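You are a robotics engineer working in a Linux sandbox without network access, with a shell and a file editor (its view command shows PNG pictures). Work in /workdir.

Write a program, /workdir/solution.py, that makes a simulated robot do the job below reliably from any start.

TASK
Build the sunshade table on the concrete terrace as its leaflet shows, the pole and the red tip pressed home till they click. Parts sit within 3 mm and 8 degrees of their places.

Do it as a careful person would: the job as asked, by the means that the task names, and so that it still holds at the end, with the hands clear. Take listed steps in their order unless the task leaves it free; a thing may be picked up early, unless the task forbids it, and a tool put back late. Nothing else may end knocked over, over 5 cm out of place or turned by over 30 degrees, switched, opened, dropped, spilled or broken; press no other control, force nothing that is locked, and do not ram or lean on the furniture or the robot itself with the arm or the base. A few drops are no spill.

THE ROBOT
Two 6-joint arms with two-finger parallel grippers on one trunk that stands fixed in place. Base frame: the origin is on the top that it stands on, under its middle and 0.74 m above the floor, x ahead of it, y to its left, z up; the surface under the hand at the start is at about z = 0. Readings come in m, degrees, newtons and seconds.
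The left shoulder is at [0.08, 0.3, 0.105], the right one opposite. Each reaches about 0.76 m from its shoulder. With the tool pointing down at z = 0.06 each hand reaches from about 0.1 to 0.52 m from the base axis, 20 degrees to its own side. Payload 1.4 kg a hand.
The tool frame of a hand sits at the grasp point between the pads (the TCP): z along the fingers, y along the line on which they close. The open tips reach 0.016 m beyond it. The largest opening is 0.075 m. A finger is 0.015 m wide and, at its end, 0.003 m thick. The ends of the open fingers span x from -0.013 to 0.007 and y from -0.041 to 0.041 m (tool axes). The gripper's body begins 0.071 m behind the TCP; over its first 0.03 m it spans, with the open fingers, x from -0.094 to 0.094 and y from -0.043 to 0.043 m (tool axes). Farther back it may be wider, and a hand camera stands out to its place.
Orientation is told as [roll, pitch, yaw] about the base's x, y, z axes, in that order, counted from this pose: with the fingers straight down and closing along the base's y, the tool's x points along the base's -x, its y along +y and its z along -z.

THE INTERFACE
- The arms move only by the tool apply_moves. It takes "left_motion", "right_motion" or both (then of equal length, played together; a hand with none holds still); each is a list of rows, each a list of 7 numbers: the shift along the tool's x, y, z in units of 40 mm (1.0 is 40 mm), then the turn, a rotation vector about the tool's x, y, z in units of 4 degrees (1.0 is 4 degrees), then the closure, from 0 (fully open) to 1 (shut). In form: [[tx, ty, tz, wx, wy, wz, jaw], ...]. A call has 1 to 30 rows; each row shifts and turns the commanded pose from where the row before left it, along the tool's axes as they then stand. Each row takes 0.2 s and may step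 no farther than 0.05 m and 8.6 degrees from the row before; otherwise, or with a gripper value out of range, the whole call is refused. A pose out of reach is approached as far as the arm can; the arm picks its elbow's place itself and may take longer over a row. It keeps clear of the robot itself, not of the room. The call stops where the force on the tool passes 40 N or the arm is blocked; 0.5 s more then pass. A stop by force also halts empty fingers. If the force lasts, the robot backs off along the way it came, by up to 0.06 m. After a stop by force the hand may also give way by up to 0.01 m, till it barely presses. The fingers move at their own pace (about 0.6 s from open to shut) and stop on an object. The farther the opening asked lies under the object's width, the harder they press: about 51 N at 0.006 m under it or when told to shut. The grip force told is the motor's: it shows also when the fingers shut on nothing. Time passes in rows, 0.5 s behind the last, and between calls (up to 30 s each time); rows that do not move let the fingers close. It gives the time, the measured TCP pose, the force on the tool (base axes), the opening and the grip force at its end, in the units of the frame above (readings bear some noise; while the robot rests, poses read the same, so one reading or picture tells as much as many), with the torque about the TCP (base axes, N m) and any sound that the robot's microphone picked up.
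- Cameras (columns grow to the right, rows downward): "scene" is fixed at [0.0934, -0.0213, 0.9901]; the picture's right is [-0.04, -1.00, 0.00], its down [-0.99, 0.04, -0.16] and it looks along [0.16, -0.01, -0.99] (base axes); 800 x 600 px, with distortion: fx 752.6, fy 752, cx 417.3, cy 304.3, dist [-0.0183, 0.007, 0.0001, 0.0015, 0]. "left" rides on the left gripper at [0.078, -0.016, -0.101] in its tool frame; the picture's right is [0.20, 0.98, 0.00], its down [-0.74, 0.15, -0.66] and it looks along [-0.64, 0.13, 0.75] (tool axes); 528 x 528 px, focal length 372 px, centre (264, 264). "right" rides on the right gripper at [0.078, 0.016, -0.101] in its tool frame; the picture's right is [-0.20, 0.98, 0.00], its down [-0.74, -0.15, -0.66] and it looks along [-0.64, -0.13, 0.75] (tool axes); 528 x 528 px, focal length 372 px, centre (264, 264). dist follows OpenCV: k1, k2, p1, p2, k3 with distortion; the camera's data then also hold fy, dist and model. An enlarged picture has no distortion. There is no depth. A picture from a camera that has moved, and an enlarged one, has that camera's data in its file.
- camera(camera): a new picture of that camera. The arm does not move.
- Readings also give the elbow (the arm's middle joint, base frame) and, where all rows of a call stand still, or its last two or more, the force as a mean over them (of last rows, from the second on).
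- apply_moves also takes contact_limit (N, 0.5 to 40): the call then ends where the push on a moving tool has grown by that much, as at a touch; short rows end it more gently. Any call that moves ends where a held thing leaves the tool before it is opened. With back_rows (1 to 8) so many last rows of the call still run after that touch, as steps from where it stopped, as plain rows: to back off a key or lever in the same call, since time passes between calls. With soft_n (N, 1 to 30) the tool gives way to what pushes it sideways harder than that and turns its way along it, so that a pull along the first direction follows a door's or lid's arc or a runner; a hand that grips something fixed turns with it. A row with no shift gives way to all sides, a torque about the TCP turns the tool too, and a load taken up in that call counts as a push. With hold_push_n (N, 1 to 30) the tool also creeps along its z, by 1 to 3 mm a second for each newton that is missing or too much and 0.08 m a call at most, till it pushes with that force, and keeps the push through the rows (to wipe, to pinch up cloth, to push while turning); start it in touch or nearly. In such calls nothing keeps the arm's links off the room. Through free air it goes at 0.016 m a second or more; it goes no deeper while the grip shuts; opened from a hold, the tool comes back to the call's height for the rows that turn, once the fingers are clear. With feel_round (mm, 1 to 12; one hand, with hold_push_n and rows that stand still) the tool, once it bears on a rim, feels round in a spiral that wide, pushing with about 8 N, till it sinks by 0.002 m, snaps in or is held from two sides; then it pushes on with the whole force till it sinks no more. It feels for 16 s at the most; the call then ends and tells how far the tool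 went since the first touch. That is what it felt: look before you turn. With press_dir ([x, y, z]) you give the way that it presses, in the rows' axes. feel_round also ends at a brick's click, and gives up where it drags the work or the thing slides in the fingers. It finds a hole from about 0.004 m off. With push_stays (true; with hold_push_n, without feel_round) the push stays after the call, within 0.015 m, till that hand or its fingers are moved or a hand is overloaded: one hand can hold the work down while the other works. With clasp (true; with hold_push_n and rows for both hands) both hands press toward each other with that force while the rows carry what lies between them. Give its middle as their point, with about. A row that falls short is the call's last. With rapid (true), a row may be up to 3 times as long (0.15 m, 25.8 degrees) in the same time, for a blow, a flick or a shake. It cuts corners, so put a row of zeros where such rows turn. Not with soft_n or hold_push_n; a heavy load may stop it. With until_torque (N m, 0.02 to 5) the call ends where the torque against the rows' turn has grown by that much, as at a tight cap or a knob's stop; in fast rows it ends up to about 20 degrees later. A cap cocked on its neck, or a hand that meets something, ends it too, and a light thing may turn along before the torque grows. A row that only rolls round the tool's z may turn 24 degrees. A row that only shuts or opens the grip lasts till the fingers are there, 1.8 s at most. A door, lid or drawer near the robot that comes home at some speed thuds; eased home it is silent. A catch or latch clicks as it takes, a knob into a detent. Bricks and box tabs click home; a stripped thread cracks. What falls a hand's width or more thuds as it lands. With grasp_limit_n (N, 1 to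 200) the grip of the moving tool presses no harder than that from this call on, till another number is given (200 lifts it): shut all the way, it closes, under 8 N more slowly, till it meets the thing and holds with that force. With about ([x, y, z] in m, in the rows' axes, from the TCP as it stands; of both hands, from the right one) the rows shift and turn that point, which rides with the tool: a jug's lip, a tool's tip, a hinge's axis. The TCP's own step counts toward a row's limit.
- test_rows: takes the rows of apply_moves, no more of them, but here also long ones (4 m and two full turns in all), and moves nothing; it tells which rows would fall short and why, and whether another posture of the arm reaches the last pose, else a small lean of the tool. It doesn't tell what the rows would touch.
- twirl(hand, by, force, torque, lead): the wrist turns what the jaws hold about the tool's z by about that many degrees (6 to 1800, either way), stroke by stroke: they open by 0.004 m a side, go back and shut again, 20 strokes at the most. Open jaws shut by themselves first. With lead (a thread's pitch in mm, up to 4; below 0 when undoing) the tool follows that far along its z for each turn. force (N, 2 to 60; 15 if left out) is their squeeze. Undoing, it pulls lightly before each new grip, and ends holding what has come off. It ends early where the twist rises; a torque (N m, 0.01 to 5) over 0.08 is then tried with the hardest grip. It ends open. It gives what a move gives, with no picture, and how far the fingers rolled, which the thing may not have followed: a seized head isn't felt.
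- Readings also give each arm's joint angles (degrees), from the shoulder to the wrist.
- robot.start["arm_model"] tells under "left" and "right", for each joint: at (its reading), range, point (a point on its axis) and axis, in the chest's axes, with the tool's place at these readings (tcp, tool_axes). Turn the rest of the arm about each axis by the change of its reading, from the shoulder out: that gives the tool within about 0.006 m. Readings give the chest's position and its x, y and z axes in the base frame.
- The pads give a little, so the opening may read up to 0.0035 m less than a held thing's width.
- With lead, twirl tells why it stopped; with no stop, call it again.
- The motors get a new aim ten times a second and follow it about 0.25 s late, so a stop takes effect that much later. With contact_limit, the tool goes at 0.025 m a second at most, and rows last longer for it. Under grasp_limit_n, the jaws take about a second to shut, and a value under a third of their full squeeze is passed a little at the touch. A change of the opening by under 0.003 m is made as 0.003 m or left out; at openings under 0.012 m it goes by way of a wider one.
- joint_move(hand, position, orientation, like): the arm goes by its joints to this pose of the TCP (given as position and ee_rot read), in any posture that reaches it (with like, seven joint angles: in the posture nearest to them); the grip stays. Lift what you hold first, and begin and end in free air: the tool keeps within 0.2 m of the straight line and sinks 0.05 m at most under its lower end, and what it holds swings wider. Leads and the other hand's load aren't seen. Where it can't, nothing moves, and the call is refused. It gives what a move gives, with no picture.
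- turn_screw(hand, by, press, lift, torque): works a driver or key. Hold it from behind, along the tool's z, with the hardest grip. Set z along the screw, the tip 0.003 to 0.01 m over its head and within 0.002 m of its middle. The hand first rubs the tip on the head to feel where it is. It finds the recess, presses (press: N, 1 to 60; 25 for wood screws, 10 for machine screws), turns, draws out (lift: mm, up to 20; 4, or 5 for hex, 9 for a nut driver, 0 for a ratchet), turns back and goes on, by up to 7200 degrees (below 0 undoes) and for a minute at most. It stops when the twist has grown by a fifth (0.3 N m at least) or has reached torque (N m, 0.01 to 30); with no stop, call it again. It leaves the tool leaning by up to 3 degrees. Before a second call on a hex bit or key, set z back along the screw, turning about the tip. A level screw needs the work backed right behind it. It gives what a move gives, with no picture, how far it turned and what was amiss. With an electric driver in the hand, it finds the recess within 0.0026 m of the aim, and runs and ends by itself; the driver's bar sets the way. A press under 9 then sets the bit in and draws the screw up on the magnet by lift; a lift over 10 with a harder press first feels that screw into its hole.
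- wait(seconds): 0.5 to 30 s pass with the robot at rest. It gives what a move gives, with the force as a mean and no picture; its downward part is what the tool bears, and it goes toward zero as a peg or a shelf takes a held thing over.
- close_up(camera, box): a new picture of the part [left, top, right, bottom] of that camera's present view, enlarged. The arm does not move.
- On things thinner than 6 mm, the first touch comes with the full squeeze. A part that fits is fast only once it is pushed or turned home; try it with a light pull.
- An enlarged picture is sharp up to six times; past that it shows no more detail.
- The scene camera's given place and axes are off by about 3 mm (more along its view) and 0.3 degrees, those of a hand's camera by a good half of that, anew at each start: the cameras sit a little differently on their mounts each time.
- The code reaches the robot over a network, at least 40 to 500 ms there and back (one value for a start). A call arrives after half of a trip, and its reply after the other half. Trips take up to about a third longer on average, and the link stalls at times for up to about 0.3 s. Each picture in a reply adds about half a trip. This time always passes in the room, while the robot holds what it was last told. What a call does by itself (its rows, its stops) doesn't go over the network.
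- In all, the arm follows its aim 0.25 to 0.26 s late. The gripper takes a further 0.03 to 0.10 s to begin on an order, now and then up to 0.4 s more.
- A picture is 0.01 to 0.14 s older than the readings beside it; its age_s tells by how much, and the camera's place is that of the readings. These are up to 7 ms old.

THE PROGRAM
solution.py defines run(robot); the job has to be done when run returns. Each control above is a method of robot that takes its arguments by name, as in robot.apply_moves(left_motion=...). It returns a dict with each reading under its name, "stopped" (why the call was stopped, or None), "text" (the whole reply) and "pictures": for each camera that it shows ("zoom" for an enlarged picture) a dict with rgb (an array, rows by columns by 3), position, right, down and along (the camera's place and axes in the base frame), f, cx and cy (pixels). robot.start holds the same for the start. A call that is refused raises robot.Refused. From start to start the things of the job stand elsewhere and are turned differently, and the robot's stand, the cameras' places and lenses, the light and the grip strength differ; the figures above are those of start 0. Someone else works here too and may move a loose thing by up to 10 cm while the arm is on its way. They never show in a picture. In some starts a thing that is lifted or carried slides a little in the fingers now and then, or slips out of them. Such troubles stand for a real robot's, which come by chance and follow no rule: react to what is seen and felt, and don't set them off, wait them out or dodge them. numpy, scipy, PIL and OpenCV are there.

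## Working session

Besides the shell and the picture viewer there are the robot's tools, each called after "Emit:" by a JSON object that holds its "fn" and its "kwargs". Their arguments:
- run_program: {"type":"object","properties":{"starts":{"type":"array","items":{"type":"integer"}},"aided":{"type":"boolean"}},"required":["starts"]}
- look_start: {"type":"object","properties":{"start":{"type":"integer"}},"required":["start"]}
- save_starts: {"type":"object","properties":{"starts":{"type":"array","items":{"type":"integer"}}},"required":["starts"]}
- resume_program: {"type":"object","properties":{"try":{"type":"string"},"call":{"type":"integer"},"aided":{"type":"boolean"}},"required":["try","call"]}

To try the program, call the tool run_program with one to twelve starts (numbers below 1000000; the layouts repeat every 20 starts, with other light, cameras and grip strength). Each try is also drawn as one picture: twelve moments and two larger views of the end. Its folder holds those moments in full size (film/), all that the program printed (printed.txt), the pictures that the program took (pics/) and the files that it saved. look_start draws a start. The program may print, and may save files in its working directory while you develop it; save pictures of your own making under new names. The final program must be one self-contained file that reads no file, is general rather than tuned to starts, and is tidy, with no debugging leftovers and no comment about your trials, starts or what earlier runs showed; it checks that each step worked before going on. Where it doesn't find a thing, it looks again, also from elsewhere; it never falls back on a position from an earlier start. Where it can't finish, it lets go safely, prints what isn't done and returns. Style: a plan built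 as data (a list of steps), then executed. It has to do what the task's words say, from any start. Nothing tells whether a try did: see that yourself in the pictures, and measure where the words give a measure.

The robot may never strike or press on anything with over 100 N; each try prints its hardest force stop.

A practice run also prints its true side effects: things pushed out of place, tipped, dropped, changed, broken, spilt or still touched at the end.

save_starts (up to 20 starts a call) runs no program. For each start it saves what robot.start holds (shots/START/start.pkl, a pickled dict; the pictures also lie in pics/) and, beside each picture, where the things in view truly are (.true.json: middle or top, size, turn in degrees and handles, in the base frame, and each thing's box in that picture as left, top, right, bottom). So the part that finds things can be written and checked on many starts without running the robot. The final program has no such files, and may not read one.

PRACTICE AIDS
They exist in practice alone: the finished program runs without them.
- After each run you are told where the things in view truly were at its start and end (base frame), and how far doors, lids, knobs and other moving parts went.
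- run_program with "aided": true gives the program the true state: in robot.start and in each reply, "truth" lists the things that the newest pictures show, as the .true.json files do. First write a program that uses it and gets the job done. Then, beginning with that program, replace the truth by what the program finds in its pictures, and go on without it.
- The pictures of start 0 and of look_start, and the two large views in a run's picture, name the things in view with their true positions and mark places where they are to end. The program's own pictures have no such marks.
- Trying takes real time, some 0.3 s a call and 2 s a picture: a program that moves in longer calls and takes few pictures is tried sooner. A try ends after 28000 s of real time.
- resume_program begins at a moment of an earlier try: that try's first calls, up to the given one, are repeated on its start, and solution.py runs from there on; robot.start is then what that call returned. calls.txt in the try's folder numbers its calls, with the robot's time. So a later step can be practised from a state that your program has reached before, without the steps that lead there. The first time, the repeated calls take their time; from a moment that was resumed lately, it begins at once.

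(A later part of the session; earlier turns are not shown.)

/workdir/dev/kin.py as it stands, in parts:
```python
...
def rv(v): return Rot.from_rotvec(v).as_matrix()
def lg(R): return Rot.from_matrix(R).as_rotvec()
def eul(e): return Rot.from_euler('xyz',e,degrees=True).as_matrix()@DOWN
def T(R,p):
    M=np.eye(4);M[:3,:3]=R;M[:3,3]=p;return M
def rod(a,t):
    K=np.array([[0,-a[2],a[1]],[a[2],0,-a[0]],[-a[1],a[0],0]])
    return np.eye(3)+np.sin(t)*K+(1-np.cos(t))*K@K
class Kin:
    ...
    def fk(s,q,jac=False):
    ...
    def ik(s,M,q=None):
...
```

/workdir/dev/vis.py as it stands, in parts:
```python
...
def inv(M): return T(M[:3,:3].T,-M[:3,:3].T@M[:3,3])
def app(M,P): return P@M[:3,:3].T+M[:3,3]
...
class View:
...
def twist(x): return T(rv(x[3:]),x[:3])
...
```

```bash
cd /workdir; cat > dev/t4.py <<'E'
import sys;sys.path.insert(0,'dev')
from vis import *
import pickle,time
from scipy.optimize import least_squares
np.set_printoptions(precision=2,suppress=True,linewidth=220)
def chain(K,q,dq,geo=None):
    M=np.eye(4)
    for i in range(6):
        if geo is not None: M=M@T(rv(geo[i,3:]),K.p[i]-rv(geo[i,3:])@K.p[i]+geo[i,:3])
        r=rod(K.a[i],q[i]+dq[i]-K.q0[i]); M=M@T(r,K.p[i]-r@K.p[i])
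    return M@K.T0
def grav(K,q):
    M,J,P=K.fk(q,True);A=J[3:].T
    ms=[(1,(P[1]+P[2])/2,1.3),(2,(P[2]+P[3])/2,1.0),(3,P[4],.45),(4,P[5],.4),(5,app(M,np.array([-.04,0,-.09])),.6)]
    return np.array([sum(A[j]@np.cross(c-P[j],[0,0,-9.81*m]) for k,c,m in ms if k>=j) for j in range(6)])
if __name__=='__main__':
  for f in sys.argv[1:]:
    st,out=pickle.load(open(f+'/fit.pkl','rb'))
    for h in('left','right'):
        K=Kin(st,h);D=[o for o in out if o['h']==h]
        prev=None
        for o in D:
            o['TR']=T(eul(o['r'][h+'_ee_rot']),o['r'][h+'_position'])
            o['qr']=np.radians(np.array(o['r'][h+'_joint angles'])[[0,1,3,4,5,6]])
            o['q']=K.ik(o['TR'],o['qr'])[0]; o['qc']=K.ik(o['cmd'],o['qr'])[0]
            o['X']=inv(o['TR'])@o['read']; o['g']=grav(K,o['q'])
            o['dir']=np.sign(o['q']-prev) if prev is not None else np.zeros(6); prev=o['q']
        D=[o for o in D if o['n']>.65*o['N']]
        print(f,h,len(D),'q-qr',np.degrees(np.std([o['q']-o['qr'] for o in D],0)),'X',np.mean([o['X'][:3,3] for o in D],0)*1e3,np.std([o['X'][:3,3] for o in D],0)*1e3)
        def res(x,use):
            R=[]
            for o in D:
                dq=x[:6]+(x[12:18]*o['g'] if 'g' in use else 0)+(x[18:24]*o['dir'] if 'b' in use else 0)+(x[60:66]*(o['q']-K.q0) if 's' in use else 0)
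                Tt=chain(K,o['q'],dq,x[24:60].reshape(6,6) if 'k' in use else None)@twist(x[6:12])
                Tm=o['cam']@inv(o['X'])
                R.append(np.r_[(Tm[:3,3]-Tt[:3,3])*1e3,np.degrees(lg(Tm[:3,:3]@Tt[:3,:3].T))*3])
            return np.array(R)
        sig=np.r_[[.05]*6,[.002]*3,[.004]*3,[.02]*12,np.tile([.003]*3+[.01]*3,6),[.03]*6]
        for use in('','g','gb','gbs','gbk'):
            s=least_squares(lambda x:np.r_[res(x,use).ravel()/.3,x/sig],np.zeros(66),x_scale=sig,max_nfev=5)
            r=res(s.x,use);x=s.x
            print('  %-4s'%use,'rms',r.std(0)/[1,1,1,3,3,3],'off',np.degrees(x[:6]),'cam',x[6:9]*1e3,np.degrees(x[9:12]))
            if use=='gb': print('        g',np.degrees(x[12:18]),'b',np.degrees(x[18:24]))
            if use=='gbs': print('        s',x[60:]*100)
E
python3 dev/t4.py runs/005_start12 runs/005_start1 runs/005_start0
```

```text
runs/005_start12 left 36 q-qr [0.04 0.05 0.07 0.06 0.05 0.05] X [  77.81  -15.74 -101.14] [0.39 0.32 0.25]
       rms [0.67 1.2  1.06 0.15 0.17 0.18] off [-1.24  0.64 -0.3   2.03 -1.58 -5.24] cam [-0.37 -1.13 -0.79] [ 0.33 -0.09  0.04]
  g    rms [0.66 1.17 0.98 0.2  0.12 0.17] off [-1.26  0.9  -0.02  1.81 -1.67 -5.27] cam [-0.11 -1.05 -0.63] [ 0.25 -0.12  0.04]
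  gb   rms [0.44 1.01 0.96 0.18 0.13 0.16] off [-1.25  1.07  0.04  1.74 -1.67 -5.26] cam [-0.05 -0.92 -1.67] [ 0.24 -0.19  0.04]
        g [-0.   -0.03 -0.09  0.37 -0.02  0.07] b [-0.14 -0.03 -0.02  0.01 -0.02 -0.02]
  gbs  rms [0.51 0.8  0.98 0.17 0.15 0.14] off [-0.74 -0.75  2.23  1.45 -1.64 -5.25] cam [-0.22 -0.81 -2.95] [ 0.25 -0.27  0.04]
        s [-0.88 -2.74  0.51  0.78 -1.9  -0.01]
  gbk  rms [0.26 0.26 0.27 0.04 0.06 0.06] off [-0.31  0.25 -0.59  1.76 -1.97 -4.01] cam [-0.64 -0.53 -1.26] [ 0.25 -0.17  0.03]
runs/005_start12 right 29 q-qr [0.05 0.06 0.06 0.05 0.05 0.05] X [  77.11   16.78 -100.81] [0.42 0.36 0.33]
       rms [2.41 4.89 5.4  0.7  0.6  0.51] off [ 2.08 -0.99  2.02 -5.36  0.52 -0.23] cam [  5.81   4.01 -10.36] [ 0.75 -1.53 -0.04]
  g    rms [1.83 4.47 2.93 0.83 0.71 0.33] off [ 1.83 -3.83 12.04 -6.46  0.14 -0.33] cam [ 2.79  4.38 -8.77] [ 0.84 -0.82 -0.05]
  gb   rms [1.92 4.41 2.86 0.81 0.69 0.31] off [ 1.82 -3.8  11.97 -6.56  0.16 -0.3 ] cam [ 2.88  4.74 -8.66] [ 0.75 -0.8  -0.05]
        g [-0.    0.23 -1.57  0.98  2.04  7.94] b [-0.02 -0.07 -0.2  -0.13  0.14 -0.12]
  gbs  rms [2.47 4.15 2.65 0.68 0.56 0.3 ] off [  1.79 -13.84  12.44  -8.07   0.82   0.03] cam [ 1.67  5.17 -9.6 ] [ 0.25 -0.54 -0.05]
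        s [  0.89 -14.55  -3.97  -1.73   1.21  -0.13]
  gbk  rms [0.55 3.25 0.63 0.22 0.15 0.09] off [ 0.41 -0.65 -3.39 -4.83  0.31 -1.31] cam [ 1.98  1.24 -1.53] [-0.37  0.04 -0.02]
runs/005_start1 left 36 q-qr [0.03 0.05 0.06 0.06 0.04 0.05] X [  77.83  -15.86 -101.05] [0.28 0.23 0.17]
       rms [0.82 0.69 0.73 0.14 0.2  0.13] off [ 1.35  0.08 -0.09 -0.25  2.74  0.27] cam [-0.75 -1.49  2.72] [-0.45  0.1   0.01]
  g    rms [0.77 0.74 0.69 0.13 0.19 0.13] off [ 1.36 -0.14  0.24 -0.38  2.74  0.28] cam [-0.77 -1.46  3.28] [-0.45  0.13  0.01]
  gb   rms [0.65 0.63 0.65 0.15 0.14 0.07] off [ 1.33  0.06  0.43 -0.38  2.74  0.28] cam [-0.65 -1.43  2.44] [-0.44  0.06  0.01]
        g [ 0.    0.01 -0.1   0.18  0.59 -0.19] b [-0.14 -0.03 -0.03 -0.04 -0.02 -0.04]
  gbs  rms [0.67 0.51 0.66 0.15 0.14 0.08] off [ 1.42 -0.68  0.26 -0.52  2.74  0.25] cam [-0.68 -1.6   2.26] [-0.44  0.05  0.01]
        s [-0.2  -1.33 -0.58 -0.42 -0.13  0.08]
  gbk  rms [0.24 0.17 0.24 0.04 0.05 0.03] off [ 0.72 -0.39 -0.22 -0.29  2.23 -0.07] cam [-0.44 -0.66  0.22] [-0.13  0.08  0.01]
runs/005_start1 right 35 q-qr [0.05 0.05 0.06 0.06 0.05 0.05] X [  77.35   16.59 -100.79] [0.41 0.41 0.28]
       rms [0.85 0.63 0.98 0.18 0.13 0.21] off [ 0.41 -0.21  0.61 -0.53  0.85  0.26] cam [ 3.55 -0.43 -1.85] [ 0.33 -0.19  0.01]
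  g    rms [0.76 0.71 0.91 0.17 0.13 0.2 ] off [ 0.4  -0.44  1.36 -0.69  0.84  0.26] cam [ 3.57 -0.39 -1.19] [ 0.33 -0.16  0.01]
  gb   rms [0.62 0.55 0.89 0.19 0.12 0.16] off [ 0.41 -0.45  1.36 -0.79  0.85  0.28] cam [ 3.51 -0.45 -1.76] [ 0.33 -0.18  0.01]
        g [ 0.    0.04 -0.13  0.37  0.14  0.39] b [-0.14 -0.1  -0.06 -0.01 -0.08 -0.04]
  gbs  rms [0.61 0.49 0.81 0.16 0.14 0.17] off [ 0.05 -0.23 -0.31 -0.8   0.92  0.3 ] cam [ 3.53 -0.33 -0.93] [ 0.29 -0.09  0.01]
        s [ 0.83  0.45 -0.85  0.21  0.57  0.05]
  gbk  rms [0.33 0.32 0.29 0.05 0.06 0.08] off [ 0.21  0.04  0.01 -0.28  0.48  0.28] cam [ 3.   -1.06 -0.73] [ 0.02 -0.09  0.01]
runs/005_start0 left 35 q-qr [0.04 0.05 0.06 0.06 0.06 0.06] X [  77.38  -15.95 -100.99] [0.44 0.4  0.28]
       rms [0.91 1.46 1.21 0.2  0.19 0.16] off [-1.55  0.22 -0.03  1.6  -1.89 -3.01] cam [-3.15  0.34  3.39] [0.35 0.39 0.02]
  g    rms [0.81 1.29 0.82 0.3  0.09 0.15] off [-1.51  0.51 -3.33  1.79 -2.02 -2.99] cam [-2.65  1.05  4.26] [0.18 0.33 0.01]
  gb   rms [0.86 1.17 0.77 0.27 0.1  0.14] off [-1.49  0.66 -2.6   1.81 -1.98 -2.97] cam [-2.56  1.05  3.64] [0.21 0.26 0.01]
        g [-0.   -0.03  0.39  0.09  0.17 -1.35] b [-0.12  0.02  0.07 -0.01 -0.03 -0.06]
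  gbs  rms [0.88 0.86 0.79 0.22 0.15 0.18] off [-0.78  3.36 -3.35  1.98 -1.99 -2.97] cam [-2.52  1.26  2.65] [0.2  0.16 0.01]
        s [-1.46  3.89  0.65  0.7  -1.46 -0.01]
  gbk  rms [0.39 0.38 0.29 0.07 0.07 0.07] off [-0.56 -0.48  0.45  1.4  -2.29 -1.97] cam [-2.71  0.45  0.29] [0.22 0.27 0.01]
runs/005_start0 right 31 q-qr [0.04 0.05 0.06 0.06 0.07 0.05] X [  76.99   15.58 -100.86] [0.54 0.5  0.39]
       rms [2.35 7.16 5.31 0.56 0.52 0.39] off [ 1.38 -0.64  3.05 -6.22 -0.56  2.37] cam [  3.31   4.28 -10.27] [ 0.5  -1.08 -0.03]
  g    rms [2.04 7.32 2.89 0.67 0.36 0.31] off [ 1.24 -2.75 15.44 -8.13 -0.65  2.31] cam [ 2.46  4.91 -7.47] [ 0.48 -0.73 -0.04]
  gb   rms [2.41 6.73 2.95 0.68 0.42 0.32] off [ 1.18 -2.9  14.63 -8.03 -0.5   2.28] cam [ 2.8   5.84 -7.55] [ 0.31 -0.6  -0.05]
        g [ 0.    0.21 -1.96  2.18  1.22  2.97] b [ 0.04 -0.44 -0.64 -0.44  0.09 -0.18]
  gbs  rms [2.72 6.   2.98 0.6  0.54 0.4 ] off [-0.27  0.88  7.25 -8.78 -0.24  2.33] cam [ 2.99  6.42 -4.55] [ 0.21 -0.18 -0.05]
        s [ 2.96  5.14 -5.3  -3.88  3.42  0.19]
  gbk  rms [1.72 5.73 1.72 0.32 0.19 0.26] off [-0.43  0.74 -2.9  -5.84 -1.05  0.89] cam [3.32 3.64 0.03] [-0.6   0.06 -0.03]
```

```bash
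cd /workdir; cat > dev/t5.py <<'E'
import sys;sys.path.insert(0,'dev')
from t4 import *
for f,h in (('runs/005_start0','right'),('runs/005_start12','right')):
    st,out=pickle.load(open(f+'/fit.pkl','rb'))
    K=Kin(st,h);D=[o for o in out if o['h']==h]
    X=inv(T(eul(st[h+'_ee_rot']),st[h+'_position']))@View(st['pictures'][h]).pose
    print(X[:3,3]*1e3); prev=None;rows=[]
    for o in D:
        q=K.ik(o['read']@inv(X))[0]; qt=K.ik(o['cam']@inv(X),q)[0]; qc=K.ik(o['cmd'],q)[0]
        Tr=o['read']@inv(X);Tt=o['cam']@inv(X)
        if o['n']>.65*o['N'] and prev is not None: rows.append((np.degrees(q[5]),np.degrees(q).round(),np.degrees(qt-q),np.sign(q-prev).astype(int),np.degrees(qc-q)))
        prev=q
    for r in sorted(rows,key=lambda r:r[0]): print(*r[1:])
E
python3 dev/t5.py
```

```text
[  76.96   16.38 -101.1 ]
[ 57. -29. 131.  41.  87. -45.] [ 2.98 -6.05  2.77 -1.4   1.45  3.42] [ 1 -1  1 -1 -1 -1] [ 0.66 -0.75  1.03 -0.94  0.88  0.06]
[ 42. -35. 137.  41.  76. -45.] [ 5.86 -3.44  1.37 -3.89  3.3   5.53] [-1 -1  1 -1 -1 -1] [ 0.05 -1.08  0.78 -0.45 -0.53 -0.17]
[ 47. -21. 109.  64.  76. -43.] [ 1.47 -5.48  3.26 -2.98  0.28  2.72] [ 1 -1  1 -1  1 -1] [ 0.43 -0.77  0.52 -0.57  0.39  0.25]
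[ 47.  14.  81.  70.  91. -21.] [ 0.44 -6.01  8.08 -6.95 -0.26  1.74] [-1  1 -1  1 -1 -1] [-0.12  0.5  -0.3   0.06 -0.69 -0.12]
[ 68.  -5. 100.  69. 102. -20.] [ 4.49 -0.17  1.18 -4.33  1.1   5.79] [ 1 -1  1  1  1 -1] [ 0.88  0.3  -0.8   0.77  0.93  1.18]
[ 37.   3. 106.  47.  71. -19.] [ 2.35 -3.16  3.79 -6.37  0.72  3.35] [-1  1  1 -1 -1 -1] [-0.03 -0.17  0.44 -0.22 -0.28 -0.26]
[ 36.   1.  97.  63.  64. -19.] [-0.49 -5.73  6.05 -5.21 -0.64  0.66] [-1 -1  1 -1 -1  1] [-0.13 -1.3   1.32 -1.02 -0.81  0.66]
[ 42. -22. 113.  68.  74. -14.] [ 4.58 -3.11  2.6  -5.87  1.53  5.77] [ 1 -1  1  1  1  1] [ 0.8  -0.31 -0.83  0.48  0.6   0.86]
[ 53.   4.  85.  78.  98. -13.] [ 3.25 -1.96  2.99 -5.27  0.45  4.87] [ 1  1 -1  1  1 -1] [ 0.62  0.42 -0.42  0.36  0.53  0.21]
[ 53.  27.  67.  79.  95. -10.] [ 2.09 -2.52  5.2  -7.09  0.01  3.84] [ 1  1 -1  1  1  1] [ 0.37  1.26 -1.76  1.07  0.35  0.82]
[ 56.  -7. 114.  39.  90.  -8.] [ 1.35 -5.48  5.09 -4.19  0.33  1.82] [-1  1 -1 -1  1  1] [-0.1   0.53 -0.68 -0.9   0.25  0.54]
[ 29.   3. 103.  64.  57.  -7.] [ 2.02 -4.09  4.85 -7.41  0.11  3.72] [-1 -1  1 -1 -1 -1] [-0.08 -0.49  0.48 -0.85 -0.67 -0.25]
[ 35.  -3. 111.  51.  72.  -4.] [ 2.24 -3.49  3.92 -6.29  0.53  3.29] [-1  1 -1  1 -1  1] [-0.01  0.77 -0.96  0.36 -0.32  0.77]
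[ 57. -26. 114.  55.  86.   2.] [ 5.88 -1.68  1.51 -4.91  3.23  5.52] [-1 -1  1 -1 -1 -1] [ 0.73 -0.41  0.3   0.42  0.39  0.27]
[ 37. -10. 100.  71.  66.   5.] [ 3.32 -3.83  3.91 -6.79  0.89  4.64] [-1  1 -1  1 -1 -1] [-0.07  0.46 -0.68  0.1  -0.65 -0.07]
[42. 28. 72. 68. 80. 11.] [ 1.8  -3.77  6.78 -8.35  0.34  3.11] [-1  1 -1  1  1  1] [-0.24  0.44 -0.33  0.05 -0.52  0.49]
[43. 31. 66. 75. 90. 14.] [ 1.43 -3.89  7.11 -8.15  0.01  3.25] [ 1 -1  1 -1  1 -1] [ 0.2  -0.85  0.31  0.27  0.31 -0.32]
[ 58.  -2. 115.  45. 100.  15.] [ 2.83 -1.57  2.42 -4.92  0.81  3.89] [ 1 -1  1 -1  1  1] [-0.07 -1.38  1.63 -0.88  0.33  0.25]
[ 44.  -7. 104.  67.  86.  17.] [ 3.15 -3.09  3.5  -5.69  0.75  4.18] [-1 -1  1 -1 -1  1] [-0.31 -0.61  0.48 -0.53 -0.5   0.73]
[ 66.  -7. 102.  58.  96.  21.] [ 4.13 -0.93  1.94 -5.09  1.62  4.68] [-1 -1  1 -1 -1 -1] [ 0.06 -0.12  0.24 -0.65 -0.07 -0.19]
[37. 37. 61. 75. 75. 21.] [  1.09  -5.22   9.7  -10.07   0.05   2.86] [ 1  1 -1  1  1  1] [ 0.24  0.6  -0.55  0.11  0.28  0.48]
[33.  5. 88. 72. 68. 22.] [ 2.16 -4.28  5.7  -7.68  0.31  3.49] [-1 -1  1 -1 -1  1] [-0.32 -0.99  1.02 -1.08 -0.45  0.77]
[ 67.   6.  86.  81. 100.  23.] [ 3.37 -1.11  2.85 -5.59  0.09  5.11] [ 1  1 -1  1  1  1] [ 0.48  0.87 -0.88  0.28  0.35  0.85]
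[56.  4. 80. 80. 88. 27.] [ 3.24 -2.48  4.03 -6.54  0.8   4.67] [-1  1 -1  1 -1 -1] [ 0.05 -0.18  0.36  0.09 -0.65 -0.68]
[ 56. -31. 129.  36.  97.  34.] [ 4.77 -2.29  1.53 -3.61  3.05  4.06] [ 1 -1  1 -1  1 -1] [ 0.94 -0.26  0.78 -0.66  1.26  0.07]
[ 44. -36. 133.  40.  80.  36.] [ 4.47 -3.51  1.94 -4.15  2.61  3.93] [-1 -1  1 -1 -1  1] [-0.52 -0.39  0.46 -0.18 -0.35  0.2 ]
[41. 26. 74. 64. 85. 59.] [ 1.65 -4.58  7.93 -8.66  0.44  2.77] [-1  1 -1  1 -1  1] [-0.31  0.67 -0.82  0.38 -0.63  0.56]
[ 54. -12. 104.  53.  95.  66.] [ 3.68 -2.73  3.23 -5.07  2.05  3.87] [ 1  1 -1 -1  1  1] [ 0.11  0.2  -0.96 -0.04  0.26  0.23]
[ 59.  -4. 103.  54. 109.  75.] [ 3.4  -2.19  3.15 -4.52  1.5   4.21] [ 1 -1  1 -1  1  1] [ 0.22 -0.62  0.82 -0.87  0.44  0.7 ]
[ 76.   6.  93.  66. 117.  80.] [ 3.24 -0.49  2.27 -4.19  0.64  5.06] [ 1  1 -1  1  1  1] [ 0.23  1.05 -1.49  0.92  0.5   0.75]
[  77.51   16.84 -100.72]
[ -2. -25. 113.  82.  55. -72.] [ 0.28 -5.36  2.27 -2.92  0.66 -1.7 ] [-1 -1  1  1 -1 -1] [ 26.59 -14.84   8.2   -9.84  18.25   2.85]
[ 27. -34. 115.  71.  76. -44.] [ 5.21 -4.8   1.48 -3.61  3.22  2.84] [ 1 -1  1 -1  1 -1] [ 0.03 -0.87  0.6  -0.45  0.4  -0.38]
[ 42. -47. 137.  51.  89. -43.] [ 8.08 -4.53  0.62 -2.11  5.53  4.4 ] [ 1 -1  1 -1  1  1] [ 0.64 -0.18  1.12  0.18  0.87  0.74]
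[ 23.  26.  70.  86.  73. -29.] [ 1.93 -6.16  8.42 -8.66  0.92  0.05] [-1  1 -1  1 -1 -1] [21.02 -7.62  8.14 -8.56 20.95  2.48]
[ 34.   0.  96.  68.  90. -22.] [ 3.4  -4.52  4.14 -5.36  1.68  1.13] [-1  1 -1  1  1  1] [-0.15  0.25 -0.76  0.68  0.43  0.73]
[ 55. -14. 114.  55.  95. -20.] [ 2.61 -6.51  4.23 -3.01  1.91  0.48] [ 1 -1  1 -1  1 -1] [ 0.14 -0.84  0.56 -0.04  0.52 -0.39]
[ 46. -28. 128.  53.  85. -20.] [ 5.96 -3.95  1.91 -4.14  3.76  3.4 ] [ 1 -1  1  1 -1 -1] [ 0.63 -0.47 -0.55  0.25  0.    0.4 ]
[  7.  -9. 114.  67.  56. -13.] [ 1.36 -5.84  4.41 -5.33  0.74 -0.49] [-1 -1  1 -1 -1 -1] [-0.01 -0.17  0.39 -0.74 -0.24  0.27]
[42. 12. 87. 73. 95. -9.] [ 3.17 -3.85  4.3  -5.78  1.27  1.47] [ 1 -1  1 -1  1 -1] [ 0.31 -0.88  0.57  0.53  0.73 -0.11]
[14. 35. 71. 79. 59. -7.] [ 1.32 -6.67  9.89 -9.82  0.73 -0.53] [-1  1  1 -1 -1  1] [17.32 -8.15  3.92 -6.67 18.86  0.47]
[ 45. -24. 126.  43.  91.  -7.] [ 5.51 -3.91  1.99 -3.61  4.04  2.13] [ 1  1 -1 -1  1  1] [-0.75  0.27 -0.66 -0.5  -0.79  0.04]
[ 39. -40. 138.  48.  93.  -5.] [ 6.66 -4.7   1.33 -2.09  4.45  3.57] [ 1 -1  1 -1  1 -1] [ 21.34  -7.12  11.52  -8.72  20.87 -11.51]
[ 62.  20.  94.  57. 121.  -4.] [ 3.42 -1.56  2.02 -3.69  1.59  2.19] [ 1  1 -1  1  1  1] [ 0.06  0.53 -0.87  0.42  0.38  0.18]
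[  8.   1. 113.  50.  49.  -2.] [ 1.37 -5.89  5.56 -6.51  1.09 -0.37] [-1  1 -1 -1 -1  1] [-0.53  0.11 -0.49 -0.51 -0.68  0.02]
[ 12. -23. 109.  77.  64.  -1.] [ 2.47 -5.71  3.24 -4.65  1.27  0.62] [-1  1 -1  1 -1 -1] [ 0.02  0.24 -0.92  0.51 -0.52 -0.33]
[ 37. -43. 121.  66.  84.   0.] [ 8.8  -4.33  1.12 -3.54  5.79  5.  ] [-1 -1  1  1 -1 -1] [ 1.32  0.01 -1.01  0.46  0.63  1.02]
[33. 39. 60. 85. 90. 10.] [ 2.05 -6.13  9.65 -9.31  0.75  0.36] [ 1  1 -1  1  1  1] [19.   -4.93 11.54 -9.66 22.89  2.33]
[23. 29. 76. 74. 74. 12.] [ 1.99 -5.99  8.38 -8.78  1.05  0.04] [-1  1 -1  1 -1  1] [-0.56  0.6  -0.8   0.51 -0.6  -0.07]
[42. 17. 82. 73. 85. 12.] [ 2.99 -4.24  5.16 -6.88  1.56  1.2 ] [ 1  1 -1  1 -1  1] [ 0.16  0.17 -0.02  0.1  -0.38  0.37]
[  6. -24. 125.  62.  60.  12.] [ 1.82 -6.4   3.39 -3.93  1.05 -0.01] [-1 -1  1  1  1  1] [-0.35 -0.74  0.41  0.59  0.54  0.27]
[ 65.   4.  89.  72. 114.  16.] [ 4.63 -1.3   1.33 -3.35  2.17  3.07] [ 1 -1  1 -1  1  1] [ 0.2   0.71 -1.45  1.11  0.85  0.57]
[ 14.  -9. 102.  73.  67.  18.] [ 2.27 -5.82  4.49 -5.55  1.23  0.33] [-1  1 -1  1 -1  1] [-0.22  0.36 -0.62  0.14 -0.47  0.54]
[ 55. -25. 115.  63.  96.  20.] [ 6.81 -2.6   1.23 -3.59  3.91  4.1 ] [ 1 -1  1 -1  1  1] [ 0.42 -0.36  0.41 -0.11  0.65  0.6 ]
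[24. 20. 86. 66. 75. 20.] [ 1.97 -5.5   6.94 -7.81  1.2   0.27] [ 1  1 -1 -1  1  1] [ 0.14  1.22 -1.92  1.17  0.55  0.12]
[ 39.  -8. 125.  25.  90.  21.] [ 3.65 -4.24  3.28 -4.61  2.97  0.83] [ 1  1  1 -1  1  1] [ 0.39 -0.02  0.48 -0.14  0.83  0.53]
[ 33. -25. 126.  44.  83.  24.] [ 4.38 -5.01  2.6  -3.78  3.25  1.58] [ 1  1  1 -1  1  1] [ 0.24 -0.04  0.54 -0.66  0.45  0.52]
[ 42. -50. 135.  48.  99.  34.] [10.09 -4.52  0.45 -1.23  7.76  4.73] [-1 -1  1 -1 -1  1] [-0.66 -0.43  0.78  0.29 -0.38  0.36]
[29. 10. 95. 60. 85. 58.] [ 2.9  -4.91  5.37 -6.56  1.73  0.68] [-1  1 -1 -1  1  1] [-0.5   0.39 -0.25 -0.08 -0.5   0.05]
```

```bash
cd /workdir; cat > dev/t5.py <<'E'
import sys;sys.path.insert(0,'dev')
from t4 import *
for f,h in (('runs/005_start0','right'),('runs/005_start12','right')):
    st,out=pickle.load(open(f+'/fit.pkl','rb'))
    K=Kin(st,h);D=[o for o in out if o['h']==h]
    X=inv(T(eul(st[h+'_ee_rot']),st[h+'_position']))@View(st['pictures'][h]).pose
    rows=[]
    for o in D:
        Tr=o['read']@inv(X);Tt=o['cam']@inv(X);q=K.ik(Tr)[0]
        if o['n']>.7*o['N']: rows.append((Tr[0,3],Tr[:3,3],np.degrees(q).round(),((Tt-Tr)[:3,3]*1e3).round(1),np.degrees(lg(Tt[:3,:3]@Tr[:3,:3].T)).round(1),o['n'],o['N']))
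    for r in sorted(rows,key=lambda r:r[0]): print(*r[1:])
E
python3 dev/t5.py
```

```text
[ 0.18 -0.05  0.17] [ 67.   6.  86.  81. 100.  23.] [-13.4  21.4  -7.6] [ 4.7 -1.1 -1.6] 475 584
[0.18 0.03 0.15] [ 76.   6.  93.  66. 117.  80.] [-15.4  17.6  -3.8] [ 4.7 -0.4 -1.3] 471 565
[ 0.19 -0.02  0.17] [ 66.  -7. 102.  58.  96.  21.] [-14.3  21.4   1.1] [ 4.6 -1.  -0.7] 489 563
[ 0.19 -0.08  0.19] [ 57. -26. 114.  55.  86.   2.] [-13.1  20.7   7.6] [ 4.7 -1.6 -0.4] 485 553
[ 0.19 -0.13  0.17] [ 42. -22. 113.  68.  74. -14.] [-5.7 18.4  2.5] [ 3.9 -2.9 -1.1] 471 576
[ 0.2  -0.09  0.15] [ 44. -36. 133.  40.  80.  36.] [-8.  13.  11.2] [ 4.4 -2.9 -0.1] 460 546
[ 0.21 -0.03  0.21] [56.  4. 80. 80. 88. 27.] [-9.2 19.8 -2.4] [ 4.4 -2.  -1.4] 507 580
[ 0.21 -0.07  0.17] [ 68.  -5. 100.  69. 102. -20.] [-16.1  22.9  -2.9] [ 4.6 -0.8 -1.2] 507 565
[ 0.21 -0.06  0.16] [ 56. -31. 129.  36.  97.  34.] [-11.3  14.7  10.7] [ 4.7 -1.8 -0.2] 458 526
[ 0.22 -0.09  0.2 ] [ 37. -10. 100.  71.  66.   5.] [-5.7 15.6  1.8] [ 3.6 -3.3 -1. ] 503 576
[ 0.23 -0.13  0.12] [ 42. -35. 137.  41.  76. -45.] [-9.3 16.7 11.5] [ 4.  -2.7 -0.4] 468 566
[ 0.23 -0.1   0.16] [ 44.  -7. 104.  67.  86.  17.] [-5.6 16.6 -0.1] [ 4.  -3.1 -1. ] 460 561
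[ 0.24 -0.01  0.2 ] [ 54. -12. 104.  53.  95.  66.] [-10.8  14.2   6.5] [ 4.5 -2.2 -0.6] 469 539
[ 0.24 -0.04  0.09] [ 58.  -2. 115.  45. 100.  15.] [-8.6 17.3  0.4] [ 4.6 -1.7 -1. ] 458 552
[ 0.25 -0.    0.17] [ 59.  -4. 103.  54. 109.  75.] [-11.6  15.    3.4] [ 4.7 -1.9 -0.8] 478 521
[ 0.26 -0.08  0.19] [ 53.   4.  85.  78.  98. -13.] [-9.2 20.3 -2.8] [ 4.4 -2.2 -1.5] 507 573
[ 0.27 -0.09  0.14] [ 29.   3. 103.  64.  57.  -7.] [-3.5 12.  -0.7] [ 2.8 -3.7 -1. ] 477 569
[ 0.27 -0.07  0.19] [33.  5. 88. 72. 68. 22.] [-4.4 12.9 -1.3] [ 3.3 -3.7 -1. ] 470 539
[ 0.28 -0.09  0.11] [ 35.  -3. 111.  51.  72.  -4.] [-3.3 13.5  2.4] [ 3.5 -3.5 -0.8] 498 558
[ 0.3  -0.01  0.14] [ 53.  27.  67.  79.  95. -10.] [-7.6 18.2 -7.1] [ 4.2 -2.3 -1.7] 460 526
[ 0.31 -0.06  0.11] [ 37.   3. 106.  47.  71. -19.] [-4.6 14.8  4.3] [ 3.5 -3.2 -0.8] 504 550
[ 0.33 -0.    0.12] [42. 28. 72. 68. 80. 11.] [-4.9 14.7 -3.5] [ 3.6 -3.2 -1.2] 436 473
[ 0.34 -0.02  0.12] [43. 31. 66. 75. 90. 14.] [-3.5 13.7 -5.1] [ 3.8 -3.2 -1.8] 390 437
[0.35 0.02 0.13] [41. 26. 74. 64. 85. 59.] [-5.9 11.1 -1.1] [ 3.7 -3.5 -1.1] 409 453
[ 0.36 -0.    0.11] [37. 37. 61. 75. 75. 21.] [-2.9 10.2 -5.4] [ 3.3 -3.6 -1.6] 376 400
[ 0.19 -0.18  0.19] [ 37. -43. 121.  66.  84.   0.] [-6.6 12.9 11.8] [ 3.3 -5.7  1.3] 458 556
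[ 0.19 -0.12  0.17] [ 55. -25. 115.  63.  96.  20.] [-11.1  17.7   8.2] [ 4.  -4.1  1.3] 477 564
[ 0.21 -0.14  0.12] [ 46. -28. 128.  53.  85. -20.] [-6.1 15.5  8.8] [ 3.5 -5.1  1.1] 471 559
[ 0.21 -0.16  0.16] [ 42. -50. 135.  48.  99.  34.] [-12.   11.8  17.3] [ 3.6 -5.4  1.2] 318 394
[ 0.22 -0.19  0.2 ] [ 12. -23. 109.  77.  64.  -1.] [-2.8  4.4  2.1] [ 0.6 -6.9  1.5] 446 543
[ 0.22 -0.19  0.11] [ 39. -40. 138.  48.  93.  -5.] [-5.8 12.4 11.1] [ 2.8 -5.2  1.1] 417 551
[ 0.22 -0.2   0.19] [ 27. -34. 115.  71.  76. -44.] [-3.5  8.9 11.3] [ 2.  -6.1  1.2] 474 559
[ 0.23 -0.19  0.14] [ 42. -47. 137.  51.  89. -43.] [-8.  12.7 15.9] [ 3.6 -5.1  1.1] 442 541
[ 0.24 -0.19  0.14] [  6. -24. 125.  62.  60.  12.] [-3.6  2.9  2.3] [-0.2 -7.   1.5] 446 553
[ 0.24 -0.05  0.18] [ 65.   4.  89.  72. 114.  16.] [-14.6  19.6   3. ] [ 3.8 -3.   1.4] 353 397
[ 0.24 -0.25  0.18] [ -2. -25. 113.  82.  55. -72.] [-0.7 -1.3  5.2] [-1.2 -6.9  1.5] 446 571
[ 0.26 -0.12  0.13] [ 45. -24. 126.  43.  91.  -7.] [-8.3 14.2 12. ] [ 2.9 -5.2  1.3] 421 490
[ 0.26 -0.13  0.14] [ 33. -25. 126.  44.  83.  24.] [-6.4 10.3 11.3] [ 2.2 -5.9  1.1] 452 515
[ 0.27 -0.19  0.14] [  7.  -9. 114.  67.  56. -13.] [-2.2  2.7 -0.4] [ 0.1 -7.1  1.6] 460 557
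[ 0.27 -0.17  0.19] [ 14.  -9. 102.  73.  67.  18.] [-4.5  5.5  1.8] [ 0.7 -6.8  1.6] 461 536
[ 0.29 -0.05  0.14] [42. 17. 82. 73. 85. 12.] [-5.6 14.3  0.7] [ 3.1 -5.1  1.5] 435 493
[ 0.3  -0.03  0.09] [ 62.  20.  94.  57. 121.  -4.] [-12.   17.3   1.8] [ 3.4 -3.   1.3] 288 329
[ 0.31 -0.1   0.14] [42. 12. 87. 73. 95. -9.] [-5.9 15.1  1.3] [ 3.1 -4.6  1.5] 446 503
[ 0.32 -0.15  0.16] [ 34.   0.  96.  68.  90. -22.] [-4.9 13.2  5. ] [ 2.3 -5.4  1.8] 437 499
[ 0.32 -0.08  0.09] [ 39.  -8. 125.  25.  90.  21.] [-7.4 11.8 12.3] [ 2.3 -5.4  1.1] 367 401
[ 0.33 -0.15  0.12] [  8.   1. 113.  50.  49.  -2.] [-4.8  3.5  1.3] [-0.1 -7.2  1.3] 410 461
[ 0.33 -0.1   0.12] [30. 12. 93. 63. 80. 10.] [-4.6 11.   1.8] [ 2.  -5.9  1.8] 430 474
[ 0.35 -0.08  0.13] [29. 10. 95. 60. 85. 58.] [-6.5 12.   5.5] [ 1.9 -5.9  1.7] 403 461
[ 0.36 -0.1   0.11] [24. 20. 86. 66. 75. 20.] [-4.   8.1  0.4] [ 1.7 -6.2  1.5] 366 396
[ 0.36 -0.14  0.14] [ 23.  26.  70.  86.  73. -29.] [-2.7  8.5 -3. ] [ 1.7 -6.2  1.9] 422 492
[ 0.37 -0.09  0.1 ] [33. 39. 60. 85. 90. 10.] [-4.9 10.8 -3.7] [ 2.7 -5.2  1.7] 334 358
[ 0.37 -0.11  0.1 ] [23. 29. 76. 74. 74. 12.] [-4.8  8.5 -2.1] [ 1.6 -6.3  1.9] 346 374
[ 0.39 -0.14  0.1 ] [14. 35. 71. 79. 59. -7.] [-5.   5.  -4.9] [ 1.  -6.8  1.8] 311 340
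```

```bash
cd /workdir; cat > dev/t6.py <<'E'
import sys;sys.path.insert(0,'dev')
from t4 import *
for f in sys.argv[1:]:
    st,out=pickle.load(open(f+'/fit.pkl','rb'))
    for h in('left','right'):
        K=Kin(st,h);D=[o for o in out if o['h']==h]
        X=inv(K.T0)@View(st['pictures'][h]).pose
        X=inv(T(eul(st[h+'_ee_rot']),st[h+'_position']))@View(st['pictures'][h]).pose
        prev=None
        for o in D:
            o['q']=K.ik(o['read']@inv(X))[0]; o['g']=grav(K,o['q'])
            o['dir']=np.sign(o['q']-prev) if prev is not None else np.zeros(6); prev=o['q']
        D=[o for o in D if o['n']>.7*o['N']]
        print(f,h,len(D))
        def res(x,use):
            R=[]
            for o in D:
                dq=x[:6]+(x[12:18]*o['g'] if 'g' in use else 0)+(x[18:24]*o['dir'] if 'b' in use else 0)+(x[60:66]*(o['q']-K.q0) if 's' in use else 0)
                Tt=twist(np.r_[x[66:69],x[69:72]*('r' in use)])@chain(K,o['q'],dq,x[24:60].reshape(6,6) if 'k' in use else None)@twist(x[6:12])
                Tm=o['cam']@inv(X)
                R.append(np.r_[(Tm[:3,3]-Tt[:3,3])*1e3,np.degrees(lg(Tm[:3,:3]@Tt[:3,:3].T))*3])
            return np.array(R)
        sig=np.r_[[.05]*6,[.002]*3,[.004]*3,[.003]*12,np.tile([.002]*3+[.005]*3,6),[.02]*6,[.02]*6]
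        for use in('','r','b','gb','gbr','gbs','gbk'):
            s=least_squares(lambda x:np.r_[res(x,use).ravel()/.3,x/sig],np.zeros(72),x_scale=sig,max_nfev=5)
            r=res(s.x,use);x=s.x
            print('  %-4s'%use,'rms',r.std(0)/[1,1,1,3,3,3],'off',np.degrees(x[:6]),'cam',x[6:9]*1e3,np.degrees(x[9:12]),'base',x[66:69]*1e3,np.degrees(x[69:]))
            if use=='gb': 
                print('        g',np.degrees(x[12:18]),'b',np.degrees(x[18:24]),'err at start',(twist(np.r_[x[66:69],0,0,0])@chain(K,K.q0,x[:6]+x[12:18]*grav(K,K.q0))-K.T0)[:3,3]*1e3)
E
python3 dev/t6.py runs/005_start12 runs/005_start1 runs/005_start0
```

```text
runs/005_start12 left 36
       rms [0.66 0.69 1.   0.09 0.11 0.18] off [-0.58  0.34  0.15  1.97 -1.56 -4.66] cam [-0.41 -1.35 -2.04] [ 0.11 -0.17  0.04] base [ 5.43  0.78 -0.48] [0. 0. 0.]
  r    rms [0.63 0.5  0.44 0.06 0.08 0.13] off [-0.49 -0.12  0.36  1.94 -2.09 -4.18] cam [-0.57 -0.67 -2.78] [ 0.26 -0.22  0.03] base [ 8.93  3.02 -5.2 ] [ 0.76 -0.53 -0.06]
  b    rms [0.43 0.46 0.98 0.1  0.11 0.15] off [-0.6   0.44 -0.11  2.15 -1.57 -4.68] cam [-0.41 -1.27 -3.69] [ 0.11 -0.19  0.04] base [ 5.48  0.47 -2.57] [0. 0. 0.]
  gb   rms [0.4  0.44 0.97 0.1  0.1  0.15] off [-0.61  0.32  0.92  1.98 -1.57 -4.68] cam [-0.38 -1.22 -3.72] [ 0.11 -0.21  0.04] base [ 5.68  0.07 -3.08] [0. 0. 0.]
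        g [-0.    0.01 -0.19  0.36  0.02  0.01] b [-0.13 -0.02 -0.03  0.   -0.02 -0.02] err at start [-2.48  2.65 -3.28]
  gbr  rms [0.34 0.25 0.31 0.04 0.07 0.06] off [-0.51 -0.29 -0.24  2.13 -2.14 -4.16] cam [-0.57 -0.5  -3.96] [ 0.26 -0.2   0.03] base [ 9.64  2.13 -7.27] [ 0.62 -0.68 -0.08]
  gbs  rms [0.41 0.42 0.96 0.1  0.09 0.14] off [-0.29 -0.09  1.04  2.1  -1.57 -4.69] cam [-0.48 -1.26 -4.39] [ 0.1  -0.23  0.04] base [ 5.39  0.51 -3.84] [0. 0. 0.]
  gbk  rms [0.26 0.24 0.3  0.04 0.06 0.06] off [-0.36  0.15 -0.54  1.97 -2.1  -4.13] cam [-0.63 -0.51 -2.36] [ 0.24 -0.17  0.03] base [ 9.66 -0.09 -2.63] [0. 0. 0.]
runs/005_start12 right 28
       rms [0.64 0.6  0.53 0.36 0.15 0.15] off [ 0.15 -0.15 -0.16 -5.61  0.4  -1.69] cam [ 1.19 -0.24  2.04] [ 0.12  0.01 -0.01] base [-25.15   0.35   1.49] [0. 0. 0.]
  r    rms [0.62 0.55 0.41 0.36 0.12 0.15] off [ 0.59 -0.2  -0.2  -5.6   0.28 -1.39] cam [ 1.14 -0.77  2.27] [-0.04  0.03 -0.  ] base [-22.76  -1.01  -0.65] [-0.36 -0.2  -0.3 ]
  b    rms [0.49 0.31 0.52 0.36 0.14 0.1 ] off [ 0.16 -0.09 -0.08 -5.7   0.41 -1.68] cam [0.98 0.02 1.12] [ 0.1  -0.06 -0.01] base [-25.03   0.38   1.22] [0. 0. 0.]
  gb   rms [0.49 0.34 0.49 0.32 0.17 0.09] off [ 0.17 -0.26 -1.3  -5.42  0.43 -1.67] cam [ 0.95 -0.01  0.88] [ 0.07 -0.06 -0.01] base [-24.75   0.64   0.58] [0. 0. 0.]
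        g [ 0.    0.03  0.22 -0.27  0.19  0.01] b [-0.15 -0.04 -0.03 -0.03 -0.06 -0.05] err at start [-0.89 -0.65 -1.77]
  gbr  rms [0.44 0.33 0.39 0.31 0.16 0.07] off [ 0.59 -0.2  -0.5  -5.5   0.3  -1.37] cam [ 0.89 -0.53  0.94] [-0.08 -0.02 -0.  ] base [-21.83  -0.39  -1.25] [-0.26 -0.38 -0.28]
  gbs  rms [0.41 0.31 0.47 0.3  0.17 0.09] off [ 0.13  0.72 -2.27 -4.96  0.52 -1.68] cam [0.88 0.19 0.24] [-0.04 -0.08 -0.01] base [-24.17   1.42  -2.5 ] [0. 0. 0.]
  gbk  rms [0.35 0.31 0.37 0.23 0.09 0.07] off [ 0.54 -0.59 -0.74 -5.    0.45 -1.69] cam [ 1.08 -0.2   0.43] [-0.17 -0.   -0.01] base [-24.17   0.77  -2.24] [0. 0. 0.]
runs/005_start1 left 35
       rms [0.62 0.5  0.62 0.08 0.13 0.12] off [ 0.72  0.06  0.05 -0.42  2.71 -0.28] cam [-0.43 -0.89  2.83] [-0.24  0.12  0.01] base [-3.71 -2.83  0.69] [0. 0. 0.]
  r    rms [0.62 0.45 0.36 0.07 0.07 0.12] off [ 0.75 -0.51  0.01 -0.38  2.47 -0.02] cam [-0.51 -0.6   2.52] [-0.15  0.07  0.01] base [-2.97 -0.51 -3.2 ] [ 0.75  0.02 -0.07]
  b    rms [0.32 0.3  0.54 0.08 0.08 0.08] off [ 0.62  0.21 -0.29 -0.18  2.67 -0.35] cam [-0.38 -0.76  1.49] [-0.24  0.04  0.01] base [-3.98 -3.16 -1.2 ] [0. 0. 0.]
  gb   rms [0.31 0.28 0.55 0.06 0.08 0.08] off [ 0.62 -0.    0.02 -0.3   2.68 -0.35] cam [-0.34 -0.75  1.75] [-0.23  0.05  0.01] base [-3.77 -3.52 -0.89] [0. 0. 0.]
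        g [ 0.    0.02 -0.03  0.14  0.3  -0.01] b [-0.16 -0.03 -0.02 -0.03 -0.07 -0.04] err at start [-1.88  0.82 -1.28]
  gbr  rms [0.28 0.26 0.26 0.04 0.05 0.04] off [ 0.66 -0.36 -0.07 -0.27  2.44 -0.06] cam [-0.42 -0.46  1.32] [-0.13  0.06  0.  ] base [-2.36 -1.77 -3.86] [ 0.49 -0.2  -0.07]
  gbs  rms [0.28 0.24 0.54 0.05 0.07 0.08] off [ 0.71 -0.49 -0.14 -0.21  2.69 -0.35] cam [-0.41 -0.91  1.43] [-0.23  0.04  0.01] base [-3.5  -3.61 -1.91] [0. 0. 0.]
  gbk  rms [0.23 0.19 0.25 0.04 0.05 0.03] off [ 0.74 -0.49 -0.48 -0.24  2.36 -0.07] cam [-0.47 -0.59  0.11] [-0.13  0.09  0.01] base [-1.75 -3.25  0.11] [0. 0. 0.]
runs/005_start1 right 34
       rms [0.66 0.62 0.89 0.12 0.11 0.21] off [-0.05 -0.12  0.04 -0.11  0.86 -0.14] cam [ 3.2  -0.71 -1.83] [ 0.17 -0.11  0.01] base [-2.83  1.65 -2.32] [0. 0. 0.]
  r    rms [0.59 0.49 0.35 0.07 0.08 0.14] off [ 0.12  0.01  0.14 -0.27  0.45  0.32] cam [ 3.06 -1.09 -1.48] [-0.   -0.1   0.01] base [-0.23 -1.5  -4.65] [-0.48 -0.61  0.01]
  b    rms [0.48 0.41 0.88 0.13 0.09 0.16] off [-0.03 -0.02 -0.16 -0.    0.87 -0.1 ] cam [ 3.17 -0.73 -2.07] [ 0.18 -0.12  0.01] base [-2.94  1.31 -3.01] [0. 0. 0.]
  gb   rms [0.49 0.4  0.88 0.12 0.09 0.16] off [-0.02 -0.15 -0.36 -0.11  0.87 -0.09] cam [ 3.22 -0.75 -1.96] [ 0.18 -0.11  0.01] base [-2.87  1.38 -2.62] [0. 0. 0.]
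        g [ 0.    0.02  0.06  0.05 -0.07  0.  ] b [-0.14 -0.07 -0.04 -0.03 -0.07 -0.04] err at start [-2.08 -1.36 -2.34]
  gbr  rms [0.36 0.35 0.31 0.06 0.07 0.09] off [ 0.12  0.05  0.31 -0.36  0.47  0.33] cam [ 3.1  -1.09 -1.52] [ 0.02 -0.08  0.01] base [ 0.35 -0.75 -3.73] [-0.25 -0.78  0.02]
  gbs  rms [0.45 0.43 0.83 0.12 0.09 0.16] off [-0.17 -0.2  -0.94 -0.06  0.9  -0.07] cam [ 3.27 -0.65 -2.12] [ 0.17 -0.07  0.01] base [-2.19  1.86 -3.58] [0. 0. 0.]
  gbk  rms [0.34 0.32 0.29 0.06 0.06 0.09] off [ 0.22 -0.11 -0.32 -0.18  0.51  0.27] cam [ 3.01 -1.05 -1.39] [ 0.03 -0.08  0.01] base [ 0.05  0.76 -1.8 ] [0. 0. 0.]
runs/005_start0 left 34
       rms [0.69 0.56 0.63 0.09 0.13 0.14] off [-0.76 -0.26  0.27  1.99 -1.85 -2.31] cam [-2.56  0.19  0.59] [0.15 0.21 0.01] base [ 6.93 -0.31 -2.77] [0. 0. 0.]
  r    rms [0.61 0.47 0.4  0.07 0.08 0.12] off [-0.63 -0.52  0.27  1.92 -2.22 -1.96] cam [-2.77  0.5   0.9 ] [0.27 0.23 0.01] base [ 8.43  2.92 -5.85] [ 0.64 -0.24 -0.03]
  b    rms [0.61 0.53 0.57 0.09 0.08 0.12] off [-0.78 -0.09 -0.02  2.14 -1.9  -2.34] cam [-2.52  0.39  0.06] [0.1  0.18 0.01] base [ 6.52 -0.17 -3.75] [0. 0. 0.]
  gb   rms [0.59 0.5  0.57 0.08 0.07 0.12] off [-0.8  -0.38  0.32  1.89 -1.91 -2.35] cam [-2.42  0.43  0.76] [0.09 0.18 0.01] base [ 6.74 -0.56 -2.71] [0. 0. 0.]
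        g [-0.    0.03 -0.02  0.26  0.34 -0.01] b [-0.09 -0.05  0.   -0.03 -0.04 -0.02] err at start [-2.06  0.36 -0.8 ]
  gbr  rms [0.46 0.42 0.29 0.06 0.07 0.08] off [-0.65 -0.5   0.01  1.78 -2.27 -1.96] cam [-2.66  0.67  0.8 ] [0.27 0.24 0.01] base [ 9.11  2.12 -5.17] [ 0.43 -0.49 -0.04]
  gbs  rms [0.57 0.5  0.56 0.08 0.07 0.11] off [-0.76 -0.84  0.36  2.   -1.91 -2.35] cam [-2.53  0.32  0.61] [0.09 0.16 0.01] base [ 6.99 -0.64 -3.58] [0. 0. 0.]
  gbk  rms [0.39 0.4  0.28 0.06 0.06 0.07] off [-0.56 -0.68  0.13  1.65 -2.36 -2.01] cam [-2.73  0.53 -0.11] [0.26 0.3  0.01] base [ 9.02  0.5  -1.73] [0. 0. 0.]
runs/005_start0 right 25
       rms [0.89 0.76 1.4  0.19 0.21 0.28] off [-0.84  0.59 -0.28 -5.08 -1.13  0.52] cam [-2.95 -2.02  3.8 ] [ 0.25 -0.15  0.02] base [-27.24  -0.19  -0.59] [0. 0. 0.]
  r    rms [0.55 0.41 0.3  0.15 0.1  0.14] off [-0.09  0.43  0.   -5.45 -1.84  1.48] cam [-3.34 -2.72  4.82] [-0.11 -0.16  0.04] base [-20.07  -6.39  -4.64] [-1.16 -0.92 -0.38]
  b    rms [0.84 0.7  1.38 0.2  0.2  0.25] off [-0.83  0.65 -0.24 -5.18 -1.1   0.55] cam [-2.86 -1.85  2.34] [ 0.23 -0.15  0.02] base [-26.92   0.02  -1.43] [0. 0. 0.]
  gb   rms [0.79 0.74 1.36 0.21 0.18 0.25] off [-0.8   0.96 -0.06 -5.04 -1.11  0.57] cam [-2.99 -1.85  2.15] [ 0.25 -0.19  0.02] base [-27.14  -0.44  -1.89] [0. 0. 0.]
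        g [ 0.   -0.03 -0.07 -0.08  0.05  0.03] b [-0.1  -0.03 -0.06 -0.01  0.03 -0.06] err at start [-4.12 -1.65 -7.86]
  gbr  rms [0.5  0.28 0.27 0.13 0.11 0.08] off [-0.1   0.33 -0.18 -5.35 -1.85  1.5 ] cam [-3.31 -2.65  3.36] [-0.11 -0.16  0.04] base [-19.37  -5.64  -5.72] [-1.11 -0.99 -0.37]
  gbs  rms [0.78 0.76 1.3  0.21 0.19 0.24] off [-0.91  1.35 -0.48 -5.17 -1.06  0.62] cam [-2.88 -1.57  1.7 ] [ 0.22 -0.15  0.02] base [-26.26   0.22  -2.56] [0. 0. 0.]
  gbk  rms [0.44 0.27 0.24 0.07 0.05 0.09] off [-0.21  0.21 -0.34 -5.17 -1.49  1.03] cam [-3.26 -2.28  1.03] [-0.21 -0.06  0.03] base [-22.12  -2.82   1.02] [0. 0. 0.]
```

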